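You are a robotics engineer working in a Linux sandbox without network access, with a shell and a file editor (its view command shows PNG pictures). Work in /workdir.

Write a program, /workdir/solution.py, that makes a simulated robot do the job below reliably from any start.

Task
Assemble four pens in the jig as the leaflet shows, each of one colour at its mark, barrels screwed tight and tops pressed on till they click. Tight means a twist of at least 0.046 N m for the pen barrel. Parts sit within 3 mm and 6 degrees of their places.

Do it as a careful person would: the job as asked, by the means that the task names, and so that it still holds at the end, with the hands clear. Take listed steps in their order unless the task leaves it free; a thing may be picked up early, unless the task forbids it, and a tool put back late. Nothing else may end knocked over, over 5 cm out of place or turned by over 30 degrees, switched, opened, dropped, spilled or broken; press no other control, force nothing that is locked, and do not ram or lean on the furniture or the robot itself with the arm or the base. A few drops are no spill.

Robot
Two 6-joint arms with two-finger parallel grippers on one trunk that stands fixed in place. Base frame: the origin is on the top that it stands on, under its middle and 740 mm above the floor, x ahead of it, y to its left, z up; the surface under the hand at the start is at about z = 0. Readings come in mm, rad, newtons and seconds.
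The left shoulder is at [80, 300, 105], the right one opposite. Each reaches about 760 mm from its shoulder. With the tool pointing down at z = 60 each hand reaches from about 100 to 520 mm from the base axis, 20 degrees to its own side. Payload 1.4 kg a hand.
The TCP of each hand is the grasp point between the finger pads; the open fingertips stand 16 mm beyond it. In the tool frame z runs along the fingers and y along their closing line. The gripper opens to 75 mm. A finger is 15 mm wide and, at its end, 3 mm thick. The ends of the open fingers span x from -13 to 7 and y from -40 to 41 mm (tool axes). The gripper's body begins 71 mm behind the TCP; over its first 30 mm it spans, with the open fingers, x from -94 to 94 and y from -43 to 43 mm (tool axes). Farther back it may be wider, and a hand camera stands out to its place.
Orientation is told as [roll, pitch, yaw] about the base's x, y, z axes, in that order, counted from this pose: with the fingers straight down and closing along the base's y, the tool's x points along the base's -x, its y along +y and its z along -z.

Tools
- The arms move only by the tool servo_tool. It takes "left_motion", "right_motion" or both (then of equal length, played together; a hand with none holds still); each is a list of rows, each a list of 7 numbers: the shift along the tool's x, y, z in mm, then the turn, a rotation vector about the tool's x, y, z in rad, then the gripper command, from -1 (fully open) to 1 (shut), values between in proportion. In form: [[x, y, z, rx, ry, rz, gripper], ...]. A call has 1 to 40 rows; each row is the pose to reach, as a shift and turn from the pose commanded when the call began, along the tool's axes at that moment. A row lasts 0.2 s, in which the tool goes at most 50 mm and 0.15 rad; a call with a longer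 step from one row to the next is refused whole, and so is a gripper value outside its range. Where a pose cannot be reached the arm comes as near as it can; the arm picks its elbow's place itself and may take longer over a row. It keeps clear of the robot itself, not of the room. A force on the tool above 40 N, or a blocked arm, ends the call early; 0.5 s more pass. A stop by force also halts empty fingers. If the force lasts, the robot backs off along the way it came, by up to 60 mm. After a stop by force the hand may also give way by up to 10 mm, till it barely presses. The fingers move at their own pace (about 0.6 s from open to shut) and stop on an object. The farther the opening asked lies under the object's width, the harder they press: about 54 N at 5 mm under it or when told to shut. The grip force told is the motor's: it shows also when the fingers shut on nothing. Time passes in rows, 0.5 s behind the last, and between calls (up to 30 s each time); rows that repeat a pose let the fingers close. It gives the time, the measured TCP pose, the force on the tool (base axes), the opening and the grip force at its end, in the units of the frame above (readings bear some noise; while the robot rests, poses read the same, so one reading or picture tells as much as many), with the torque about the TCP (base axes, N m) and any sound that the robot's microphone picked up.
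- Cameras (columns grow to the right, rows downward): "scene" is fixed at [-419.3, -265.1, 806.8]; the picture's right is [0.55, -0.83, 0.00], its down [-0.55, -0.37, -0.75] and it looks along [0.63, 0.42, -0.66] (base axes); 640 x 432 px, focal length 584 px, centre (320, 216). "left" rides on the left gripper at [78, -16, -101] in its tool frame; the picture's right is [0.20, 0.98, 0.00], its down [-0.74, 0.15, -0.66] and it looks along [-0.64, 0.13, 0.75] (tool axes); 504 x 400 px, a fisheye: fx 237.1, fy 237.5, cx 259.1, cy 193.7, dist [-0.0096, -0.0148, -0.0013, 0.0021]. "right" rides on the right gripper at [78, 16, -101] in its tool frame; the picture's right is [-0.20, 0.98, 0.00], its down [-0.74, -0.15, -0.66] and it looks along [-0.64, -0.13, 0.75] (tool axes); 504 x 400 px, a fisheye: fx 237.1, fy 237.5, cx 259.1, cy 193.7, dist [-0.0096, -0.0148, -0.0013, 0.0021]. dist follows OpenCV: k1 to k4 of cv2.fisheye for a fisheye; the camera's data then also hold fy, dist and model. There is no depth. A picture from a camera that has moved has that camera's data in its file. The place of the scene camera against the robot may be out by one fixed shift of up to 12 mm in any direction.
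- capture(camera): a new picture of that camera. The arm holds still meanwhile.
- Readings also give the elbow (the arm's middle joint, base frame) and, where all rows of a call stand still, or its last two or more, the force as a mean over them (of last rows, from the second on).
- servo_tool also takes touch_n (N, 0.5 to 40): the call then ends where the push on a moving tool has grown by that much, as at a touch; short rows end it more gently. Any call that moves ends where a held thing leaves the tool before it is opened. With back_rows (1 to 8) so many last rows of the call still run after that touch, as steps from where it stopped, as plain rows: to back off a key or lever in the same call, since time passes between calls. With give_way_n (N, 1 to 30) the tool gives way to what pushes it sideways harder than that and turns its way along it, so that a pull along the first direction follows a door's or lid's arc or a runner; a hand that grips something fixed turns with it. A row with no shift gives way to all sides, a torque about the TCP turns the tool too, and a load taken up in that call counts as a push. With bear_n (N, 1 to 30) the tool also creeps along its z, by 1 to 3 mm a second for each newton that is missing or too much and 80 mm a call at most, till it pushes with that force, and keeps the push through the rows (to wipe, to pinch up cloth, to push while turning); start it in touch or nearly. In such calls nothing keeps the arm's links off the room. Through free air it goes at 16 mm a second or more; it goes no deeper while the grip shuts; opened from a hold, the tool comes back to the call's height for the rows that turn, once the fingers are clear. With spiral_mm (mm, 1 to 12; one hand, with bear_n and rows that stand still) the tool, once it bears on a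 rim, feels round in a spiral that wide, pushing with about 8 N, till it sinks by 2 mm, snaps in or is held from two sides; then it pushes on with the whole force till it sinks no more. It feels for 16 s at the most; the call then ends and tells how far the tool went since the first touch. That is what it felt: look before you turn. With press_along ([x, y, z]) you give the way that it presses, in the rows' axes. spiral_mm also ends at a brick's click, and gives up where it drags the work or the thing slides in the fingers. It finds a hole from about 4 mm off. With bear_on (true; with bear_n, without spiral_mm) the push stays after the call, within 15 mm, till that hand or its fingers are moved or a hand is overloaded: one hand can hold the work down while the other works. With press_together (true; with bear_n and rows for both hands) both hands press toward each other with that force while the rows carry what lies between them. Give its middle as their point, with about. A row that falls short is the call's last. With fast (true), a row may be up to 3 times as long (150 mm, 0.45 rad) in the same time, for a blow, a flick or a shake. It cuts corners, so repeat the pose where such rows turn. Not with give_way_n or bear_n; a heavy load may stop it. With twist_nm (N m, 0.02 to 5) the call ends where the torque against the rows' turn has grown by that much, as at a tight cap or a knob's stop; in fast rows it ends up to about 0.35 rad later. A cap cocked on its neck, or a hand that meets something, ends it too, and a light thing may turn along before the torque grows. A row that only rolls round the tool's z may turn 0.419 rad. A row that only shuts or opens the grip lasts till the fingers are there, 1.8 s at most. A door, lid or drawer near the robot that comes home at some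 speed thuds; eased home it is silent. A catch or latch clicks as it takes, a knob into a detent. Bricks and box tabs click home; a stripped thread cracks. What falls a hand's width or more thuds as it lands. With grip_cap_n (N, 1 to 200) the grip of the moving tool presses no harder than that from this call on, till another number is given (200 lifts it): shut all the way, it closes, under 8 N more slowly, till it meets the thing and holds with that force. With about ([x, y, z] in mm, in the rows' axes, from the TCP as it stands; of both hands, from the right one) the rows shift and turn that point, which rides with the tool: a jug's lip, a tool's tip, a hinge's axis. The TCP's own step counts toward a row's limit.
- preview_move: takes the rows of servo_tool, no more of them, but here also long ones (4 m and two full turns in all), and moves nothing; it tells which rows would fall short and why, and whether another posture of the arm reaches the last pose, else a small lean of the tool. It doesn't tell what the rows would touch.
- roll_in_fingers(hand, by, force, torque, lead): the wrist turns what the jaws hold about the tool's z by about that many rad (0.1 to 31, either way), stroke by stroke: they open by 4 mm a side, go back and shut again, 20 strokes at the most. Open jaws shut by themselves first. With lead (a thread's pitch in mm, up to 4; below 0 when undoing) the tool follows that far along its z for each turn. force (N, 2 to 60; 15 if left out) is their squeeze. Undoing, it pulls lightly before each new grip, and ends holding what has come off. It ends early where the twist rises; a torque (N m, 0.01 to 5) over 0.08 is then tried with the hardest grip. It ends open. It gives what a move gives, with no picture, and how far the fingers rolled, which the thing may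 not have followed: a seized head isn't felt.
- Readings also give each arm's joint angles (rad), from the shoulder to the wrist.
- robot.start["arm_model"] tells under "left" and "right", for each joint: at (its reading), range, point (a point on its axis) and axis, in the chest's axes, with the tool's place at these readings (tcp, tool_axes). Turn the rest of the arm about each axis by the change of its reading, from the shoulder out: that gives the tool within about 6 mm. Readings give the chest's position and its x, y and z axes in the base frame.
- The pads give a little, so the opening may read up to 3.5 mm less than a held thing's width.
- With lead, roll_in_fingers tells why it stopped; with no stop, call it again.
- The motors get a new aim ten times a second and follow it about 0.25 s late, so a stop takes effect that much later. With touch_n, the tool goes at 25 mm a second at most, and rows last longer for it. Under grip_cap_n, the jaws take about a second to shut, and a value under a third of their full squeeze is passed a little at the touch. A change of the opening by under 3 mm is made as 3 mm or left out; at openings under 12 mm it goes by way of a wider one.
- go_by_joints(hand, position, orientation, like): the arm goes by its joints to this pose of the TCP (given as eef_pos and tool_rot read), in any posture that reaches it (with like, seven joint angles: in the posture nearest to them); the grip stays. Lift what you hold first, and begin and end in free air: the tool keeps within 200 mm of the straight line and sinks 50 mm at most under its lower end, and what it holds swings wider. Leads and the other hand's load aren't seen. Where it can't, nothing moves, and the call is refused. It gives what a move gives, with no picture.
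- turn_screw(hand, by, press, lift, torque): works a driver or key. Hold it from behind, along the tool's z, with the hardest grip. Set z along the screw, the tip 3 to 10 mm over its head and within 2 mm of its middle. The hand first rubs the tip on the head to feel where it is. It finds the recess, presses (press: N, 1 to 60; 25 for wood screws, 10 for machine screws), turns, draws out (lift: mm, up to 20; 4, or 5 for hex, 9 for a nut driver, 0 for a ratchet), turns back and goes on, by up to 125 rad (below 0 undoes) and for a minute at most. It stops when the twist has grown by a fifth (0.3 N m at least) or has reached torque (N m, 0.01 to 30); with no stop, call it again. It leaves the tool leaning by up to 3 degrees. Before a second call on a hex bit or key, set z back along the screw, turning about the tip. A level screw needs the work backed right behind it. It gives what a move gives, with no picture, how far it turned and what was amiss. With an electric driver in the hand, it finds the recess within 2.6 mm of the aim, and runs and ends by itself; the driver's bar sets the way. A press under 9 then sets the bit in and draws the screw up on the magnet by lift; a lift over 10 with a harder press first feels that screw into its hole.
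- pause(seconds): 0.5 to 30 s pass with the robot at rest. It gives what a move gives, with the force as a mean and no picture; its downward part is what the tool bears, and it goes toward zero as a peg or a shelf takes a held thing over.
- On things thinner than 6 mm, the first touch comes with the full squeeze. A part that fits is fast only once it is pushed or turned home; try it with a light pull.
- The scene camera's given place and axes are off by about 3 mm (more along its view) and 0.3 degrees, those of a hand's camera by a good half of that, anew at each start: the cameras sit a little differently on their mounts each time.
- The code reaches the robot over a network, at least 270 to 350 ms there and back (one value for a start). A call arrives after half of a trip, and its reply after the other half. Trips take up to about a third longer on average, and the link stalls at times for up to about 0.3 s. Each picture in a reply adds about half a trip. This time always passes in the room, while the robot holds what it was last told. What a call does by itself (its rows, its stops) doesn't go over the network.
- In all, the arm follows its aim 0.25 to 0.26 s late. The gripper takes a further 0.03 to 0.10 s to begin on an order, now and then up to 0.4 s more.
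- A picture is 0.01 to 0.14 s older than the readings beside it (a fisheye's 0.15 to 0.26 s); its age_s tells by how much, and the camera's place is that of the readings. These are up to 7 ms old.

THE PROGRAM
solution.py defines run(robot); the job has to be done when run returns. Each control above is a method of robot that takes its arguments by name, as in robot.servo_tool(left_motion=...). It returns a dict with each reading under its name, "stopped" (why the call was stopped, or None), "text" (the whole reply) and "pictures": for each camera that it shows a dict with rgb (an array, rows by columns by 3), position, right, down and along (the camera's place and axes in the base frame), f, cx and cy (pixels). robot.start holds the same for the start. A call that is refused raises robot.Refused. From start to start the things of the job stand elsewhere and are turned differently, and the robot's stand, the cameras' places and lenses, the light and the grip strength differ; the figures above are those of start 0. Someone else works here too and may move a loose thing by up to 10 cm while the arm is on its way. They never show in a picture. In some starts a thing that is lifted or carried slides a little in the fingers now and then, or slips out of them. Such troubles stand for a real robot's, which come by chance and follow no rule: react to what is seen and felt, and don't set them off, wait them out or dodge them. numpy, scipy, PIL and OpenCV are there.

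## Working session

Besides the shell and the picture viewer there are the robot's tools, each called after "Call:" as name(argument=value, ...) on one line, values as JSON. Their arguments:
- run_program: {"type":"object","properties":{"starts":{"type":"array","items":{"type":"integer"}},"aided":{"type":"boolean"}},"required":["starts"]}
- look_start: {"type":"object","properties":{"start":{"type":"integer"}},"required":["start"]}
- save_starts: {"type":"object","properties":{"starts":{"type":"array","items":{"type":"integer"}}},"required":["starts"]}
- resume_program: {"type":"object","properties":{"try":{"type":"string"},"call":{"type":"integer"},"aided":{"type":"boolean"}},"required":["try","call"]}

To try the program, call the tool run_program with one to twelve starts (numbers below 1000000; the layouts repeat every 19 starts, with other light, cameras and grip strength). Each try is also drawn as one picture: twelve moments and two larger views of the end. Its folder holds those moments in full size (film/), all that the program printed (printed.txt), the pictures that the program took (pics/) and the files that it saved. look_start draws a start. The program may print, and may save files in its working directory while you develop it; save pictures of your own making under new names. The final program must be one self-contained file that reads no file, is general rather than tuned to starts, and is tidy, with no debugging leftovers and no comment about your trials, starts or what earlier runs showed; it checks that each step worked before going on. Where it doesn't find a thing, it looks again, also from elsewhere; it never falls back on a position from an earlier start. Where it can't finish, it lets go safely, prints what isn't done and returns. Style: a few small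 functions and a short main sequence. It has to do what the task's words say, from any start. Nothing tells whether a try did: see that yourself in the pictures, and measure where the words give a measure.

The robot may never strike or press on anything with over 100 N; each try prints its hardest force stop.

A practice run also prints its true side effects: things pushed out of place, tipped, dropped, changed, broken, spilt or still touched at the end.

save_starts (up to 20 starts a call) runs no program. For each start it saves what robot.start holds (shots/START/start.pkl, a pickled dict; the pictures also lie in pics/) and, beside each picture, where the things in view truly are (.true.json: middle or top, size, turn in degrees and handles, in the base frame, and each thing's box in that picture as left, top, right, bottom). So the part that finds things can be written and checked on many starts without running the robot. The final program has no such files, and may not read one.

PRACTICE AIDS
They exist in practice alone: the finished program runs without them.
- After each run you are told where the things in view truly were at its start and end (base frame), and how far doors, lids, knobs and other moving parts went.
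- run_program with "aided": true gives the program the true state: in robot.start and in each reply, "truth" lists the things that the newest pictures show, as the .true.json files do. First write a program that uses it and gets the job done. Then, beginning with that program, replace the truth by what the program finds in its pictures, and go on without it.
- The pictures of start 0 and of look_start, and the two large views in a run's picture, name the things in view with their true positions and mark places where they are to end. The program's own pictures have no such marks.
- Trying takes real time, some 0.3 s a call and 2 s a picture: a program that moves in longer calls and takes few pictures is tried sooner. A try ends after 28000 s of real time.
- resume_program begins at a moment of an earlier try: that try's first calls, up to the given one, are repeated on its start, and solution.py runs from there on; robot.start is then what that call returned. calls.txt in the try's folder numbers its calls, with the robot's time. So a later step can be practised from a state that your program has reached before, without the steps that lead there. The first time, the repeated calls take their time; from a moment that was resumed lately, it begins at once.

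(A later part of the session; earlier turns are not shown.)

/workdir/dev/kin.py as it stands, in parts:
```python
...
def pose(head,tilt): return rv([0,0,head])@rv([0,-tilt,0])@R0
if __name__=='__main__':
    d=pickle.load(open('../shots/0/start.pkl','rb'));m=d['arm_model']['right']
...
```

View /tmp/a.png

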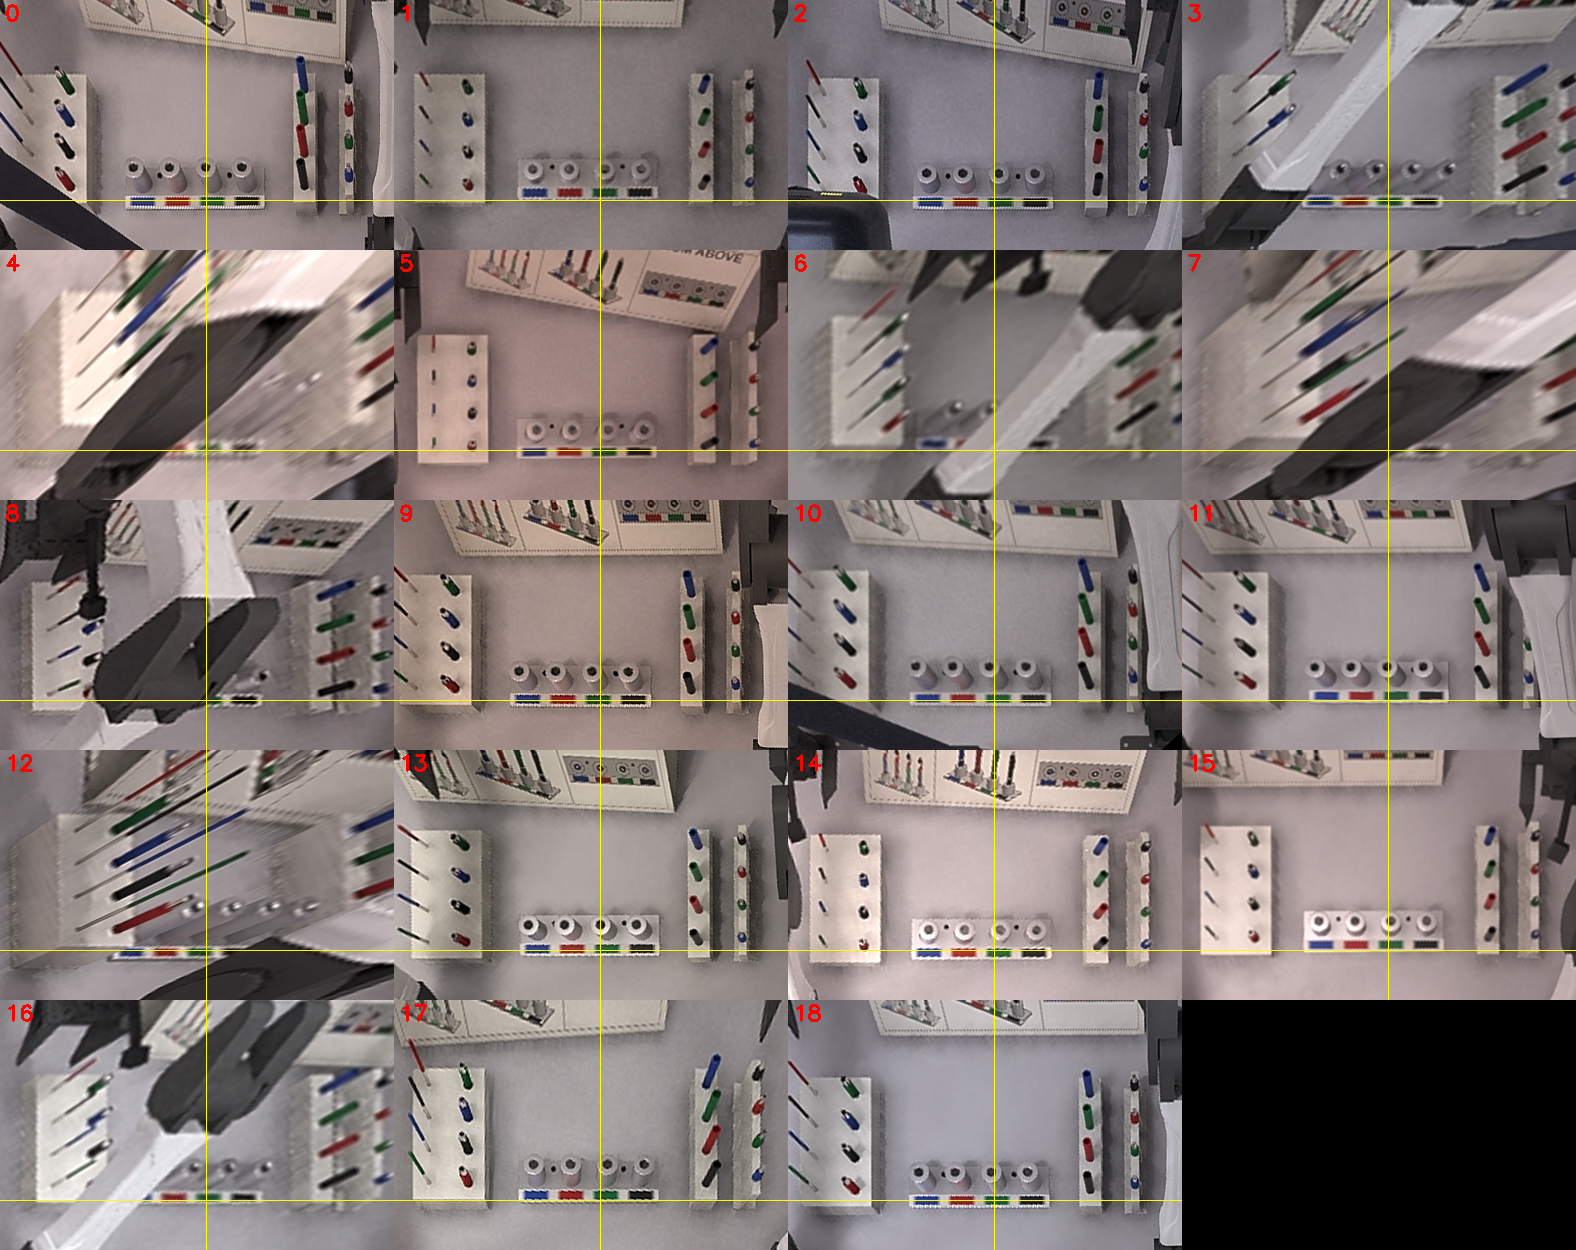

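```bash
cd /workdir; cat > dev/base.py <<'E'
import numpy as np, cv2, pickle
from scipy.spatial.transform import Rotation as Rot
R0=np.diag([-1.,1,-1])
def rv(v): return cv2.Rodrigues(np.asarray(v,float))[0]
def lg(R): return Rot.from_matrix(R).as_rotvec()
def att(head,tilt,roll=0): return rv([0,0,np.radians(head)])@rv([0,-np.radians(tilt),0])@R0@rv([0,0,np.radians(roll)])
LOG=[]
def dump(): pickle.dump(LOG,open('log.pkl','wb'))
class Arm:
    def __init__(s,robot,h):
        s.r=robot;s.h=h;s.read(robot.start);s.cp,s.cR=s.p.copy(),s.R.copy();s.g=-1
    def read(s,d):
        s.d=d;s.p=np.array(d[s.h+'_eef_pos']);s.R=Rot.from_euler('xyz',d[s.h+'_tool_rot']).as_matrix()@R0
    def go(s,p,R=None,g=None,v=35,w=.13,hold=2,tag='',**kw):
        R=s.cR if R is None else R
        if g is not None: s.g=g
        dp=s.cR.T@(np.asarray(p,float)-s.cp);dr=lg(s.cR.T@R)
        n=int(max(1,np.ceil(np.linalg.norm(dp)/v),np.ceil(np.linalg.norm(dr)/w)))
        rows=[[*map(float,dp*k/n),*map(float,dr*k/n),s.g] for k in range(1,n+1)]
        rows+=[rows[-1]]*hold
        d=s.r.servo_tool(**{s.h+'_motion':rows},**kw)
        s.cp,s.cR=np.array(p,float),R;s.read(d)
        LOG.append(dict(kind='go',h=s.h,cp=s.cp,cR=s.cR,d=d,tag=tag))
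        print(tag,s.h,'t',d['time'],'cmd',s.cp.round(1),'err',(s.p-s.cp).round(1),np.degrees(lg(s.R@s.cR.T)).round(2),'F',d[s.h+'_wrist_force'],d['stopped'],list(d.get('pictures',{})))
        return d
    def snap(s,tag='',cam=None):
        d=s.r.capture(camera=cam or s.h);LOG.append(dict(kind='snap',h=s.h,d=d,tag=tag,cp=s.cp,cR=s.cR));return d
E
cat dev/base.py - > solution.py <<'E'
def run(robot):
    L,Rr=Arm(robot,'left'),Arm(robot,'right')
    print([a for a in dir(robot) if not a.startswith('_')])
    try:
        d=L.go([350,295,170],att(0,15));print(d['text']);print(d.keys())
        d=L.snap();print(d['text']);print(d.keys())
        for p,R in (([300,235,160],att(-10,10)),([240,235,150],att(-15,0)),([250,120,150],att(-30,10)),([230,100,80],att(-45,20)),([240,60,70],att(-20,0)),([250,40,110],att(-50,20)),
                    ([350,100,200],att(-10,40)),([400,110,150],att(-10,45)),([390,20,130],att(-15,45)),([330,20,200],att(-15,35)),([300,295,180],att(0,20))):
            L.go(p,R);L.snap()
        Rr.go([350,-295,170],att(0,15));Rr.snap()
        for p,R in (([300,-200,150],att(15,10)),([240,-200,130],att(25,0)),([255,-232,100],att(20,20)),([255,-232,130],att(20,20)),([255,-232,110],att(75,20)),([255,-232,150],att(20,20)),([250,-30,150],att(50,20)),([370,-110,130],att(0,45)),([390,-110,220],att(0,45)),([300,-295,180],att(0,20))):
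            Rr.go(p,R);Rr.snap()
    finally: dump()
E
```

```text
(no output)
```

Call:
run_program(starts=[0], aided=true)

```text
start 0: the program ran to its end; ended at 58 s after 46 calls; force stops 0; side effects: none; picture: runs/003_start0/film.png
truly, at the start (base frame, mm): pen grip middle [305.0, 205.0, 33.0], turned -90.0 degrees; ink refill middle [254.0, 264.0, 52.0], turned -90.0 degrees; pen grip middle [205.0, 205.0, 33.0], turned -80.0 degrees; ink refill middle [354.0, 264.0, 52.0], turned -90.0 degrees; pen grip middle [355.0, 205.0, 33.0], turned -70.0 degrees; pen grip middle [255.0, 205.0, 33.0], turned -60.0 degrees; ink refill middle [304.0, 264.0, 52.0], turned -90.0 degrees; pen barrel middle [355.0, -160.0, 38.0], turned -90.0 degrees; pen top middle [205.0, -232.0, 42.0], turned -90.0 degrees; pen barrel middle [255.0, -160.0, 38.0], turned -90.0 degrees; pen top middle [305.0, -232.0, 42.0], turned -90.0 degrees; pen barrel middle [305.0, -160.0, 38.0], turned -90.0 degrees; pen top middle [255.0, -232.0, 42.0], turned -90.0 degrees; pen barrel middle [205.0, -160.0, 38.0], turned -90.0 degrees; pen top middle [355.0, -232.0, 42.0], turned -90.0 degrees; large thumb nut middle [280.0, 430.0, 16.0], turned 90.0 degrees
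truly, at the end (base frame, mm): pen grip middle [305.0, 205.0, 33.0], turned -90.0 degrees; ink refill middle [254.0, 264.0, 52.0], turned -90.0 degrees; pen grip middle [205.0, 205.0, 33.0], turned -80.0 degrees; ink refill middle [354.0, 264.0, 52.0], turned -90.0 degrees; pen grip middle [355.0, 205.0, 33.0], turned -70.0 degrees; ink refill middle [204.0, 264.0, 52.0], turned -90.0 degrees; pen grip middle [255.0, 205.0, 33.0], turned -60.0 degrees; ink refill middle [304.0, 264.0, 52.0], turned -90.0 degrees; pen barrel middle [355.0, -160.0, 38.0], turned -90.0 degrees; pen top middle [205.0, -232.0, 42.0], turned -90.0 degrees; pen barrel middle [255.0, -160.0, 38.0], turned -90.0 degrees; pen top middle [305.0, -232.0, 42.0], turned -90.0 degrees; pen barrel middle [305.0, -160.0, 38.0], turned -90.0 degrees; pen top middle [255.0, -232.0, 42.0], turned -90.0 degrees; pen barrel middle [205.0, -160.0, 38.0], turned -90.0 degrees; pen top middle [355.0, -232.0, 42.0], turned -90.0 degrees
'right_gripper_force', 'right_joint angles', 'right_elbow', "left joints allow a turn about the tool's z of", 'chest position', 'chest axes', 'truth', 'pictures'])
taken
dict_keys(['stopped', 'text', 'taken', 'truth', 'pictures'])
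 left t 4.0 cmd [300. 235. 160.] err [ 4.4  0.2 -0.7] [-0.64 -0.38 -0.19] F [5.9, 0.0, 3.0] None []
 left t 6.1 cmd [240. 235. 150.] err [5.1 1.2 0.3] [ 0.08 -0.61  0.39] F [5.4, -0.4, 1.4] None []
 left t 8.5 cmd [250. 120. 150.] err [-3.7  4.8  0.3] [ 0.26  1.01 -0.36] F [-3.5, 5.1, -4.1] None []
 left t 10.8 cmd [230. 100.  80.] err [ 2.6 -1.4  1.4] [0.22 1.15 1.  ] F [5.1, -3.0, 2.3] None []
 left t 13.4 cmd [240.  60.  70.] err [-1.1  3.  -0.4] [-0.01 -0.85 -0.91] F [-5.5, 4.5, -2.7] None []
 left t 16.1 cmd [250.  40. 110.] err [-0.2 -1.1 -1. ] [0.42 1.36 0.92] F [4.4, -3.9, 1.9] None []
 left t 18.9 cmd [350. 100. 200.] err [ -4.7   1.9 -12.4] [ 1.67  2.48 -1.33] F [-0.6, -0.3, -3.7] None []
 left t 21.3 cmd [400. 110. 150.] err [0.3 3.5 9.4] [-0.57 -0.46  0.4 ] F [-1.6, -2.2, 4.5] None []
 left t 23.6 cmd [390.  20. 130.] err [-5.4  6.  -4.6] [ 0.77  1.41 -0.51] F [-4.1, 6.5, -1.7] None []
 left t 25.9 cmd [330.  20. 200.] err [ 0.5  3.5 -0.2] [ 0.02 -0.84  0.15] F [-2.5, 6.6, -5.7] None []
 left t 29.1 cmd [300. 295. 180.] err [ 5.4 -0.1  1.7] [ 0.22 -0.4   0.48] F [2.9, -2.0, 1.5] None []
 right t 31.4 cmd [ 350. -295.  170.] err [ 0.6  0.5 -0.3] [0.33 0.5  0.09] F [4.6, -1.7, 3.4] None []
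 right t 33.8 cmd [ 300. -200.  150.] err [3.5 2.  0. ] [ 0.6  -0.28  0.39] F [5.2, 1.4, 3.1] None []
 right t 35.9 cmd [ 240. -200.  130.] err [ 8.4  0.6 -1.4] [-0.2  -0.53 -0.99] F [4.8, 0.5, 1.9] None []
 right t 38.1 cmd [ 255. -232.  100.] err [-0.8  0.6  1.8] [-0.6   0.39 -0.16] F [2.4, 3.8, 3.0] None []
 right t 40.0 cmd [ 255. -232.  130.] err [-0.4  0.7 -5.1] [-0.59  0.21 -0.18] F [-2.2, 1.5, -3.8] None []
 right t 43.3 cmd [ 255. -232.  110.] err [3.1 0.5 3.3] [-0.19 -1.34 -0.49] F [-2.0, 1.5, 0.1] None []
 right t 46.5 cmd [ 255. -232.  150.] err [ 1.1 -0.3 -7. ] [-0.03  0.85  0.61] F [-0.1, -1.4, -3.8] None []
 right t 49.4 cmd [250. -30. 150.] err [-2.8 -3.3  1.3] [-0.06  0.55 -0.53] F [-3.7, -6.3, -4.6] None []
 right t 52.7 cmd [ 370. -110.  130.] err [-1.2  4.1 -2.1] [-0.5   0.87  1.41] F [2.6, 3.7, 1.5] None []
 right t 54.9 cmd [ 390. -110.  220.] err [-0.7 -0.1 -1.4] [ 0.36 -0.78 -0.15] F [-4.5, -4.0, -6.3] None []
 right t 57.8 cmd [ 300. -295.  180.] err [7.5 3.  1.2] [-0.27 -0.8  -0.62] F [4.2, 2.1, 3.7] None []
```

```bash
cd /workdir; ls runs/003_start0 runs/003_start0/pics | head -40; head -40 runs/003_start0/printed.txt; head runs/003_start0/calls.txt; cat > dev/sheet.py <<'E'
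import sys,pickle,numpy as np,cv2,glob
def load(run):
    f=glob.glob(f'/workdir/runs/{run}*/**/log.pkl',recursive=True)[0]
    return pickle.load(open(f,'rb'))
def pics(L): return [(e,list(e['d']['pictures'].values())[0]) for e in L if e['kind']=='snap']
def sheet(ims,cols,fn='/tmp/a.png',labels=None):
    ims=[np.ascontiguousarray(i).copy() for i in ims]
    H=max(i.shape[0] for i in ims);W=max(i.shape[1] for i in ims)
    ims=[np.pad(i,((0,H-i.shape[0]),(0,W-i.shape[1]),(0,0))) for i in ims]
    for k,i in enumerate(ims): cv2.putText(i,str(labels[k] if labels else k),(5,18),0,.55,(255,255,0),2)
    while len(ims)%cols: ims.append(ims[0]*0)
    cv2.imwrite(fn,np.vstack([np.hstack(ims[i:i+cols]) for i in range(0,len(ims),cols)])[...,::-1])
if __name__=='__main__':
    P=pics(load(sys.argv[1]));a,b=int(sys.argv[2]),int(sys.argv[3])
    sheet([p['rgb'][::-1,::-1] for e,p in P[a:b]],3,sys.argv[4] if len(sys.argv)>4 else '/tmp/a.png',[f"{k+a} {e['tag']}" for k,(e,p) in enumerate(P[a:b])])
E
python3 dev/sheet.py 003 0 12; python3 dev/sheet.py 003 12 24 /tmp/b.png
```

```text
runs/003_start0:
calls.txt
film
film.png
log.pkl
pics
printed.txt
solution.py

runs/003_start0/pics:
000_left.json
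000_left.png
000_right.json
000_right.png
000_scene.json
000_scene.png
002_left.json
002_left.png
004_left.json
004_left.png
007_left.json
007_left.png
009_left.json
009_left.png
011_left.json
011_left.png
014_left.json
014_left.png
017_left.json
017_left.png
019_left.json
019_left.png
022_left.json
022_left.png
024_left.json
024_left.png
026_left.json
026_left.png
029_left.json
029_left.png
['Refused', 'start']
 left t 1.7 cmd [350. 295. 170.] err [-0.5 -1.  -1.6] [-0.67  0.39 -0.06] F [4.8, 1.9, 3.2] None []
time: 1.7
left_eef_pos: [349.5, 294.0, 168.4]
left_tool_rot: [-0.012, -0.255, 0.002]
left_wrist_force: [4.8, 1.9, 3.2]
left_mean force: [4.26, 0.87, 3.82]
left_ft_torque: [-0.05, 0.07, -0.05]
left_grip_width: 75.0
left_gripper_force: 0.1
left_joint angles: [0.014, 0.012, 0.0, 1.628, 1.248, 1.562, 0.014]
left_elbow: [82.9, 299.8, 369.0]
right_eef_pos: [397.5, -295.0, 124.8]
right_tool_rot: [0.009, 0.012, -0.004]
right_wrist_force: [0.2, 0.7, -0.7]
right_mean force: [0.17, 0.29, -0.05]
right_ft_torque: [0.01, 0.0, -0.02]
right_grip_width: 75.0
right_gripper_force: 0.0
right_joint angles: [0.009, 0.442, 0.0, 1.286, 1.424, 1.56, 0.014]
right_elbow: [193.1, -299.0, 343.9]
left joints allow a turn about the tool's z of: [2.094, -2.094]
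chest position: [-0.0, -0.1, 105.2]
chest axes: [[1.0, 0.0, 0.0], [0.0, 1.0, 0.0], [0.0, 0.0, 1.0]]
dict_keys(['stopped', 'text', 'time', 'left_eef_pos', 'left_tool_rot', 'left_wrist_force', 'left_mean force', 'left_ft_torque', 'left_grip_width', 'left_gripper_force', 'left_joint angles', 'left_elbow', 'right_eef_pos', 'right_tool_rot', 'right_wrist_force', 'right_mean force', 'right_ft_torque', 'right_grip_width', 'right_gripper_force', 'right_joint angles', 'right_elbow', "left joints allow a turn about the tool's z of", 'chest position', 'chest axes', 'truth', 'pictures'])
taken
dict_keys(['stopped', 'text', 'taken', 'truth', 'pictures'])
 left t 4.0 cmd [300. 235. 160.] err [ 4.4  0.2 -0.7] [-0.64 -0.38 -0.19] F [5.9, 0.0, 3.0] None []
 left t 6.1 cmd [240. 235. 150.] err [5.1 1.2 0.3] [ 0.08 -0.61  0.39] F [5.4, -0.4, 1.4] None []
 left t 8.5 cmd [250. 120. 150.] err [-3.7  4.8  0.3] [ 0.26  1.01 -0.36] F [-3.5, 5.1, -4.1] None []
 left t 10.8 cmd [230. 100.  80.] err [ 2.6 -1.4  1.4] [0.22 1.15 1.  ] F [5.1, -3.0, 2.3] None []
 left t 13.4 cmd [240.  60.  70.] err [-1.1  3.  -0.4] [-0.01 -0.85 -0.91] F [-5.5, 4.5, -2.7] None []
 left t 16.1 cmd [250.  40. 110.] err [-0.2 -1.1 -1. ] [0.42 1.36 0.92] F [4.4, -3.9, 1.9] None []
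 left t 18.9 cmd [350. 100. 200.] err [ -4.7   1.9 -12.4] [ 1.67  2.48 -1.33] F [-0.6, -0.3, -3.7] None []
 left t 21.3 cmd [400. 110. 150.] err [0.3 3.5 9.4] [-0.57 -0.46  0.4 ] F [-1.6, -2.2, 4.5] None []
 left t 23.6 cmd [390.  20. 130.] err [-5.4  6.  -4.6] [ 0.77  1.41 -0.51] F [-4.1, 6.5, -1.7] None []
 left t 25.9 cmd [330.  20. 200.] err [ 0.5  3.5 -0.2] [ 0.02 -0.84  0.15] F [-2.5, 6.6, -5.7] None []
 left t 29.1 cmd [300. 295. 180.] err [ 5.4 -0.1  1.7] [ 0.22 -0.4   0.48] F [2.9, -2.0, 1.5] None []
 right t 31.4 cmd [ 350. -295.  170.] err [ 0.6  0.5 -0.3] [0.33 0.5  0.09] F [4.6, -1.7, 3.4] None []
 right t 33.8 cmd [ 300. -200.  150.] err [3.5 2.  0. ] [ 0.6  -0.28  0.39] F [5.2, 1.4, 3.1] None []
1 1.7 s servo_tool
2 2.0 s capture
3 4.0 s servo_tool
4 4.3 s capture
5 6.1 s servo_tool
6 6.4 s capture
7 8.5 s servo_tool
8 8.8 s capture
9 10.8 s servo_tool
10 11.1 s capture
```

View /tmp/a.png

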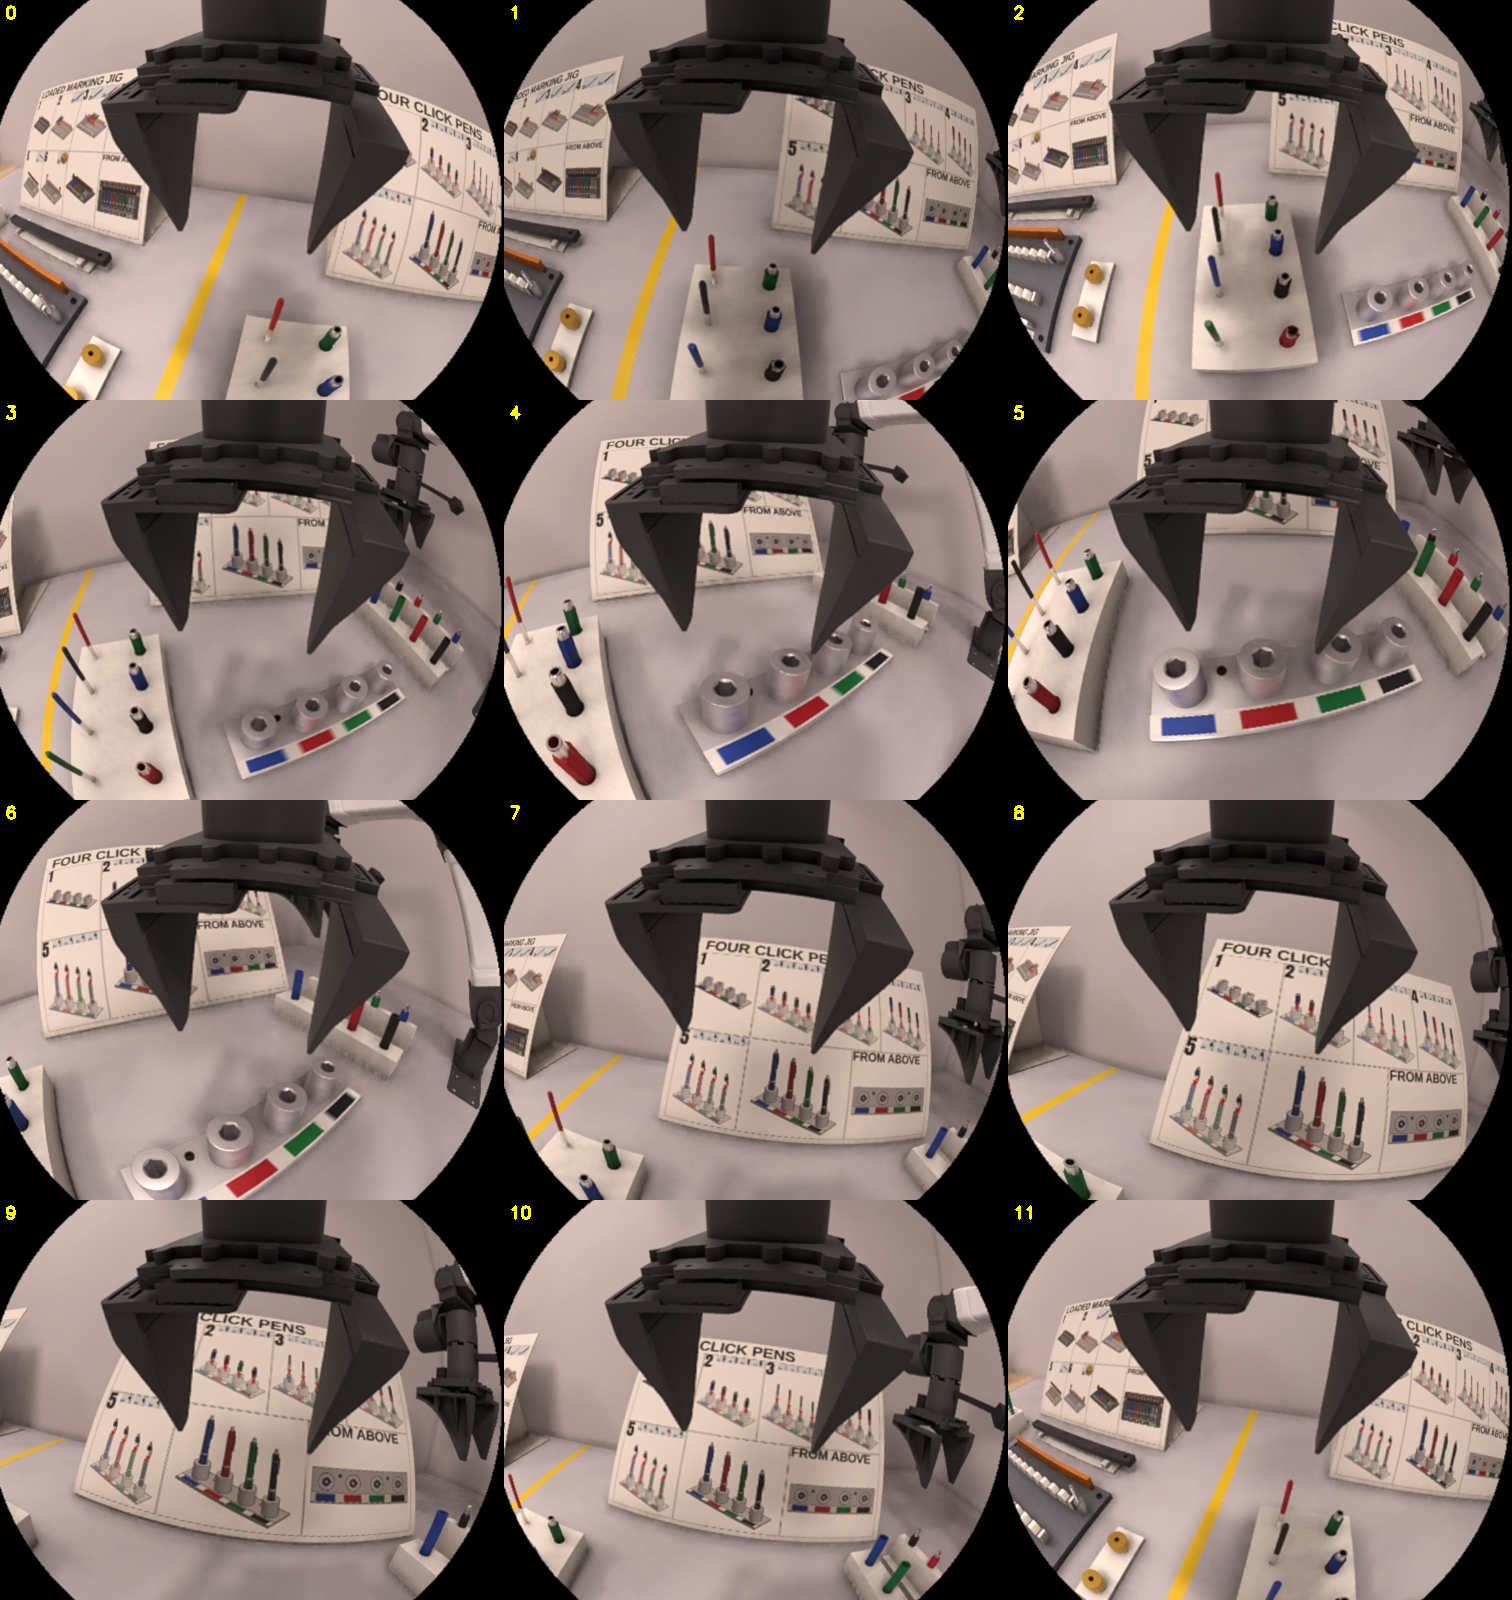

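View /tmp/b.png

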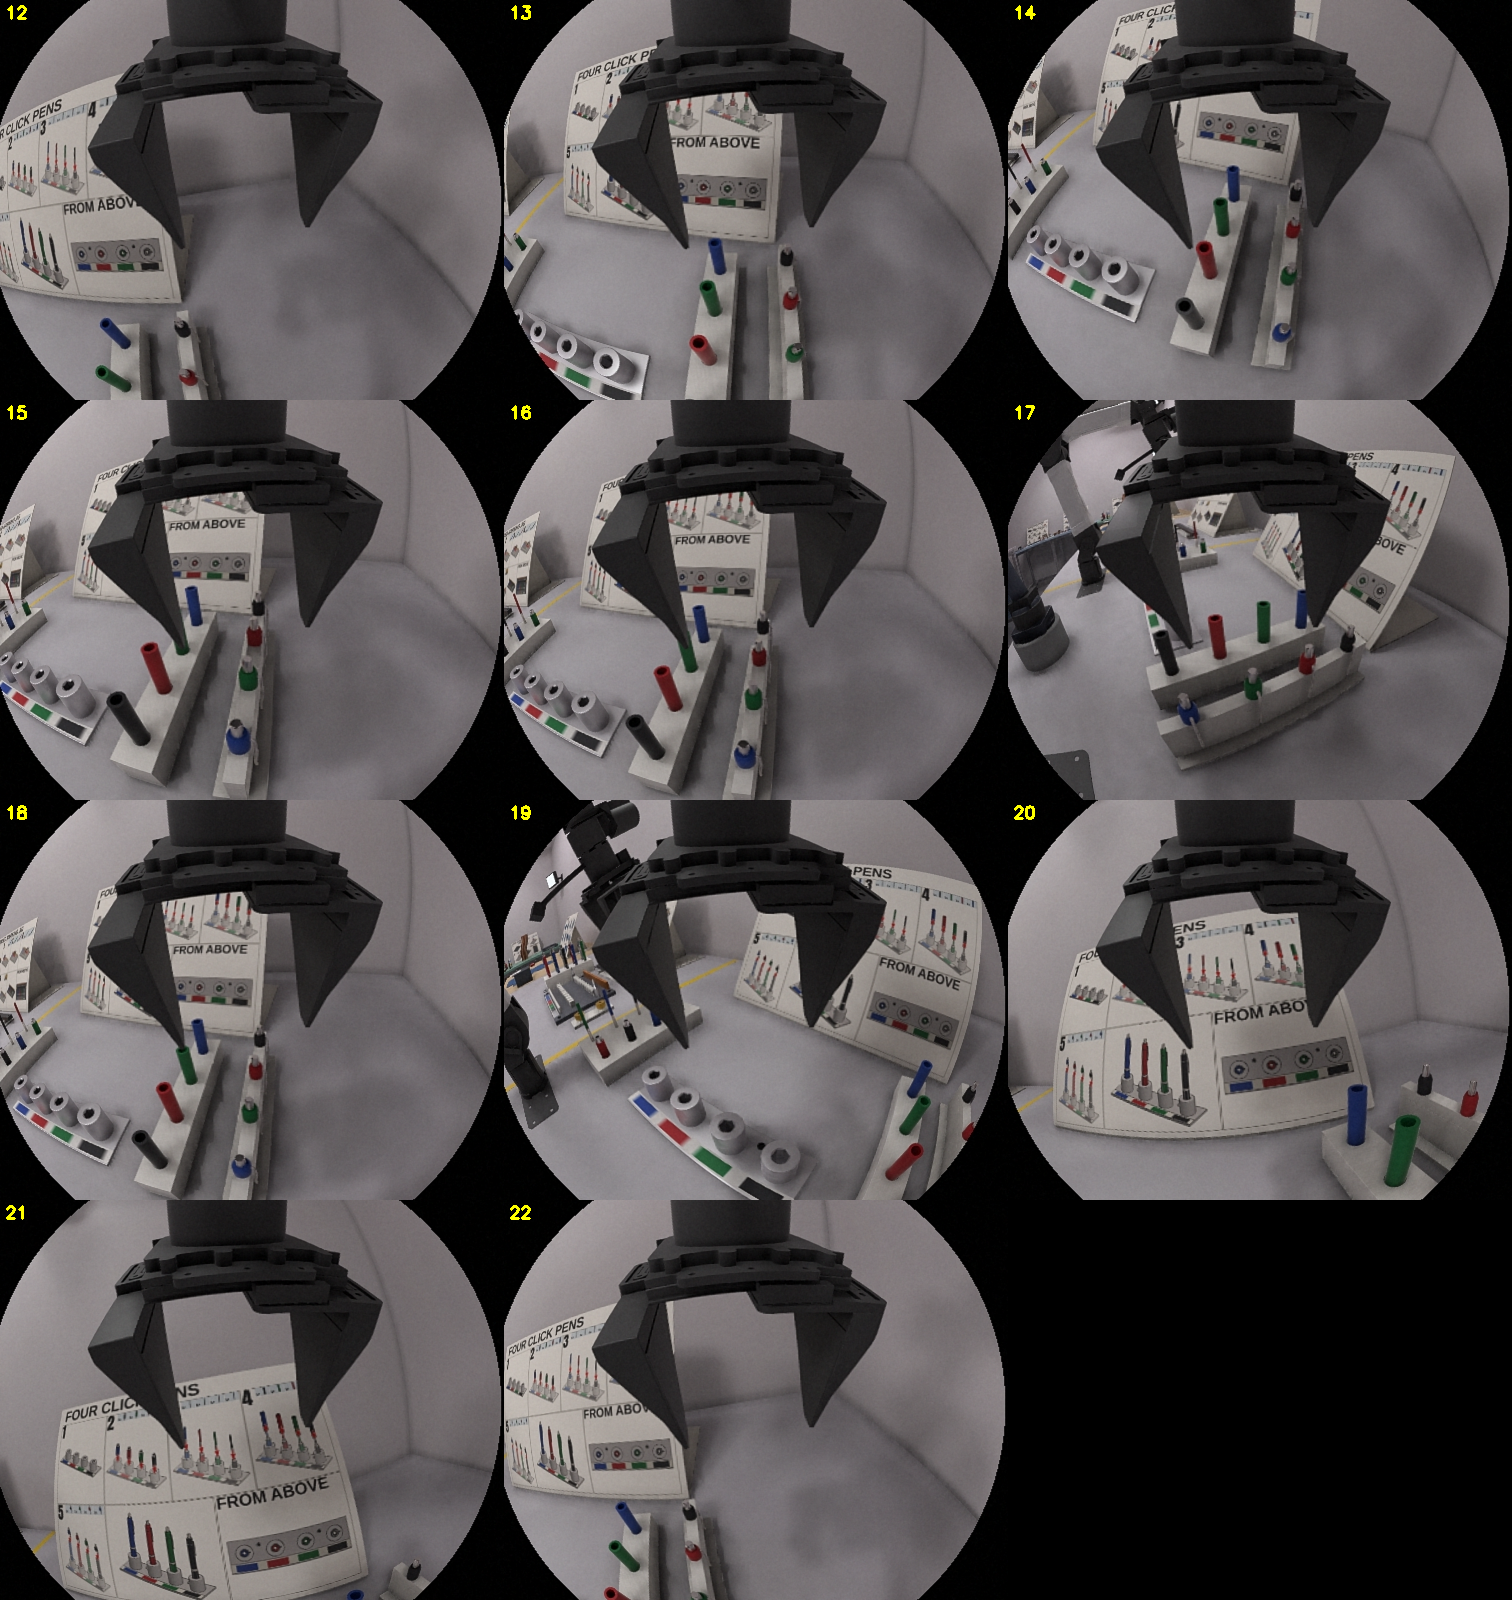

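```bash
cd /workdir/dev; cat > z.py <<'E'
from sheet import *
def crop(im,x,y,w,h,s): return cv2.resize(np.ascontiguousarray(im[::-1,::-1][y:y+h,x:x+w]),None,fx=s,fy=s,interpolation=cv2.INTER_CUBIC)
def gam(im,g=.7): return (255*(im/255.)**g).astype('uint8')
E
python3 -c "
from z import *
P=[p['rgb'] for e,p in pics(load('003'))]
sheet([crop(P[5],130,215,180,125,4),crop(P[4],10,180,180,210,3),gam(crop(P[17],130,180,240,190,3)),gam(crop(P[15],150,200,150,200,3)),gam(crop(P[20],100,200,260,130,3)),gam(crop(P[9],170,210,240,130,3))],2)
"
```

```text
(no output)
```

View /tmp/a.png

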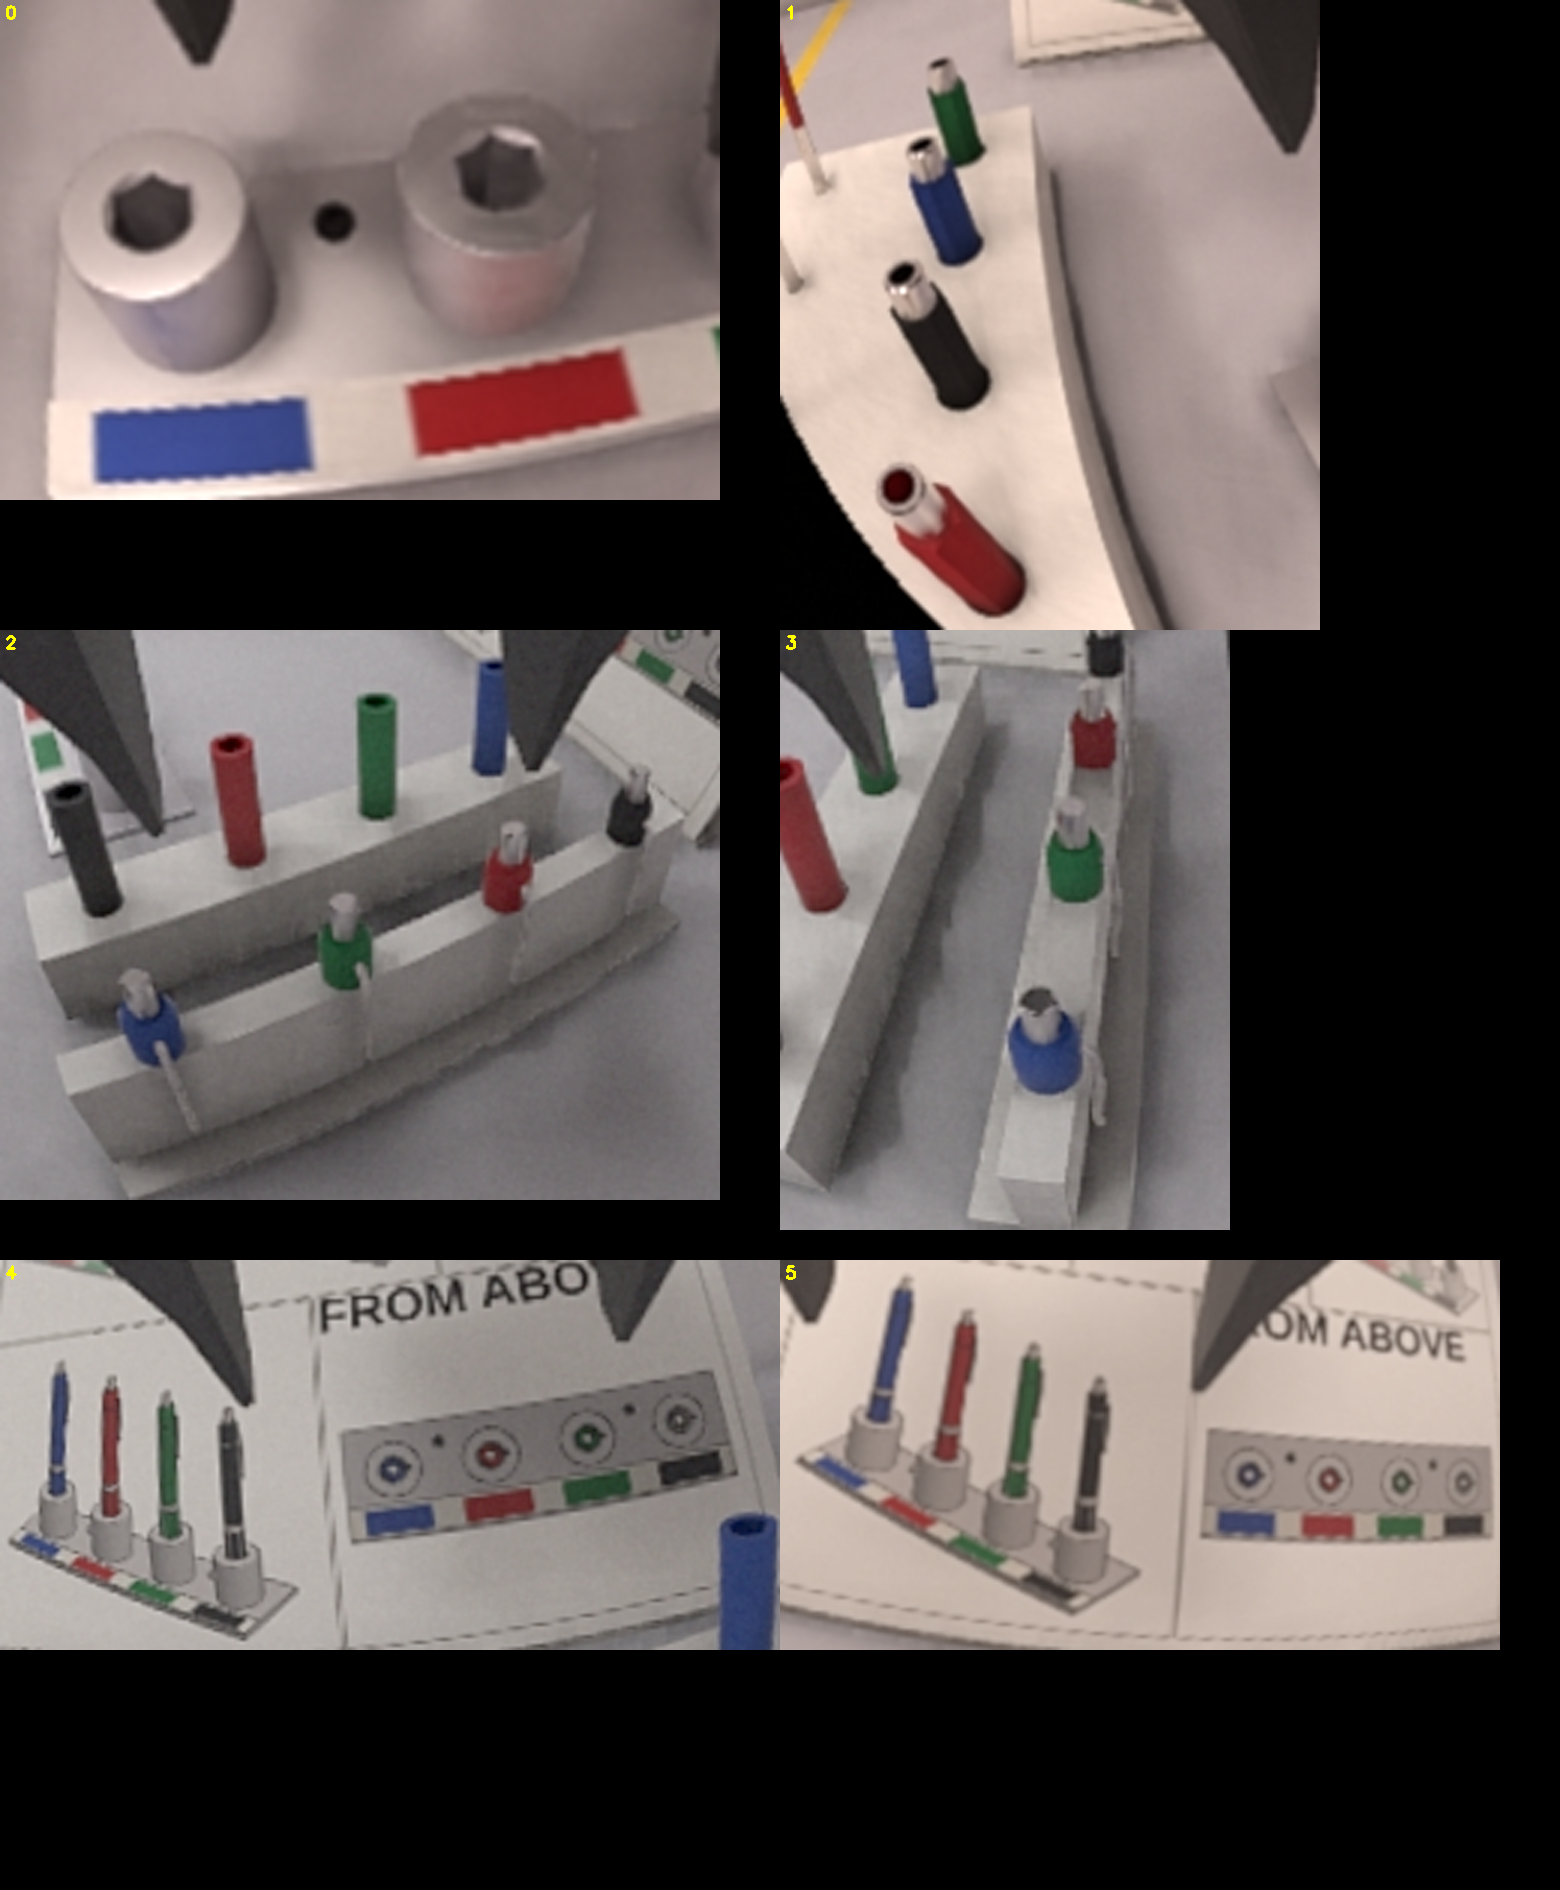

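```bash
cd /workdir/dev; cat > vis.py <<'E'
import numpy as np, cv2
from scipy.spatial.transform import Rotation as Rot
from scipy.optimize import least_squares
from scipy.ndimage import map_coordinates
def rv(v): return cv2.Rodrigues(np.asarray(v,float))[0]
def lg(R): return Rot.from_matrix(R).as_rotvec()
def prism(r,z0,z1,n=32,ph=0,c=(0,0),r1=None):
    a=np.arange(n)*2*np.pi/n+np.radians(ph);r1=r if r1 is None else r1
    return np.vstack([np.c_[c[0]+q*np.cos(a),c[1]+q*np.sin(a),np.full(n,z)] for z,q in ((z0,r),(z1,r1))])
def box(x0,x1,y0,y1,z0,z1): return np.array([[x,y,z] for x in (x0,x1) for y in (y0,y1) for z in (z0,z1)],float)
class View:
    def __init__(s,pic):
        s.pic=pic;s.rgb=pic['rgb'];s.C=np.array(pic['position'],float)
        s.R=Rot.from_matrix(np.array([pic['right'],pic['down'],pic['along']]).T).as_matrix()
        s.C0,s.R0=s.C.copy(),s.R.copy()
        s.ink=cv2.GaussianBlur(s.rgb.astype('f'),(0,0),.6).min(2)
    def lens(s,P):
        p=s.pic;r=np.hypot(P[...,0],P[...,1])+1e-9;t=np.arctan2(r,P[...,2]);k=p['dist'];t2=t*t
        d=t*(1+t2*(k[0]+t2*(k[1]+t2*(k[2]+t2*k[3]))))/r
        return np.stack([p['f']*d*P[...,0]+p['cx'],p['fy']*d*P[...,1]+p['cy']],-1)
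    def px(s,P): return s.lens((P-s.C)@s.R)
    def ray(s,uv):
        p=s.pic;uv=np.asarray(uv,float);x=(uv[...,0]-p['cx'])/p['f'];y=(uv[...,1]-p['cy'])/p['fy'];d=np.hypot(x,y)+1e-9;t=d.copy();k=p['dist']
        for _ in range(8): t2=t*t;t=d/(1+t2*(k[0]+t2*(k[1]+t2*(k[2]+t2*k[3]))))
        return np.stack([np.sin(t)*x/d,np.sin(t)*y/d,np.cos(t)],-1)@s.R.T
    def drop(s,uv,z):
        d=s.ray(uv);return s.C+d*((z-s.C[2])/d[...,2])[...,None]
def outline(V,C,step=2.):
    """index pairs and weights along the silhouette of convex V seen from C"""
    D=V-C;w=D.mean(0);w/=np.linalg.norm(w);a=np.cross(w,[.3,.5,.81]);a/=np.linalg.norm(a);b=np.cross(w,a)
    h=cv2.convexHull((np.c_[D@a,D@b]/(D@w)[:,None]*1000).astype('f'),returnPoints=False).ravel()
    i,j=h,np.roll(h,-1);L=np.linalg.norm(V[j]-V[i],axis=1);S=np.r_[0,np.cumsum(L)]
    t=np.arange(step/2,S[-1],step);k=np.searchsorted(S,t)-1
    return i[k],j[k],((t-S[k])/L[k])[:,None]
def edges(v,P,T,reach,thr=6):
    u=v.px(P);t=v.px(P+T*.01)-u;t/=np.linalg.norm(t,axis=1)[:,None]+1e-12;n=np.c_[t[:,1],-t[:,0]]
    s=np.arange(-reach-1.5,reach+1.6,.5);q=u[:,None]+n[:,None]*s[:,None]
    I=np.mean([map_coordinates(v.ink,(q+k*t[:,None])[...,::-1].transpose(2,0,1),order=1,cval=np.nan) for k in (-1,0,1)],0)
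    g=np.nan_to_num(I[:,4:]-I[:,:-4]);s=s[2:-2]
    k=np.argmax(g[:,1:-1],1)+1;r=np.arange(len(g));a,b,c=g[r,k-1],g[r,k],g[r,k+1]
    d=s[k]+.25*(a-c)/np.minimum(a-2*b+c,-1e-6)
    ok=(b>thr*2)&(b>=a)&(b>=c)&np.isfinite(I).all(1)&(np.hypot(u[:,0]-v.pic['cx'],u[:,1]-v.pic['cy'])<240)
    return u+n*np.clip(d,-reach,reach)[:,None],n,ok
def draw(v,solids,s=3,col=(255,255,0),im=None):
    if im is None: im=cv2.resize((255*(v.rgb/255.)**.75).astype('uint8'),None,fx=s,fy=s,interpolation=cv2.INTER_CUBIC)
    for V in solids:
        if (V.mean(0)-v.C)@v.R[:,2]<10: continue
        i,j,w=outline(V,v.C,1.5)
        for p in (v.px(V[i]*(1-w)+V[j]*w)+.5)*s-.5: cv2.circle(im,(int(round(p[0])),int(round(p[1]))),0,col,-1)
    return im
E
cat > m1.py <<'E'
from vis import *;from sheet import *
def model(g):
    S=[]
    for k in range(4):
        x=205+50*k
        S.append(prism(g['gr'],g['gz0'],g['gz1'],6,[-80,-60,-90,-70][k]+30,(x,205)))
        S.append(prism(g['br'],g['bz0'],g['bz1'],32,0,(x,-160)))
        S.append(prism(g['tr'],g['tz0'],g['tz1'],32,0,(x,-232+g['ty'])))
        S.append(prism(g['rr'],g['rz0'],g['rz1'],12,0,(x,265))+np.repeat([[g['rx0'],g['ry0'],0],[g['rx1'],g['ry1'],0]],12,0))
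        y=g['jy']+g['jp']*(1.5-k)
        S.append(box(g['mx']-g['mw'],g['mx']+g['mw'],y-g['ml'],y+g['ml'],g['mz'],g['mz']+.01))
    for k in (-1,1): S.append(prism(g['sr'],g['sz0'],g['sz1'],24,0,(g['sx'],g['jy']+k*g['sy'])))
    return S
G=dict(gr=7.5,gz0=25,gz1=53,br=7,bz0=30,bz1=73,tr=6.5,tz0=45,tz1=58,ty=2,rr=2.3,rz0=55,rz1=101,rx0=-1,ry0=-1,rx1=-1.5,ry1=-1.5,jy=20,jp=55,mx=202,mw=7,ml=18,mz=4,sr=3.3,sz0=4,sz1=5,sx=240,sy=55)
if __name__=='__main__':
    P=pics(load('003'))
    sheet([draw(View(P[k][1]),model(G),1)[::-1,::-1] for k in (2,3,4,5,6,14,15,17,19)],3)
E
python3 m1.py
```

```text
(no output)
```

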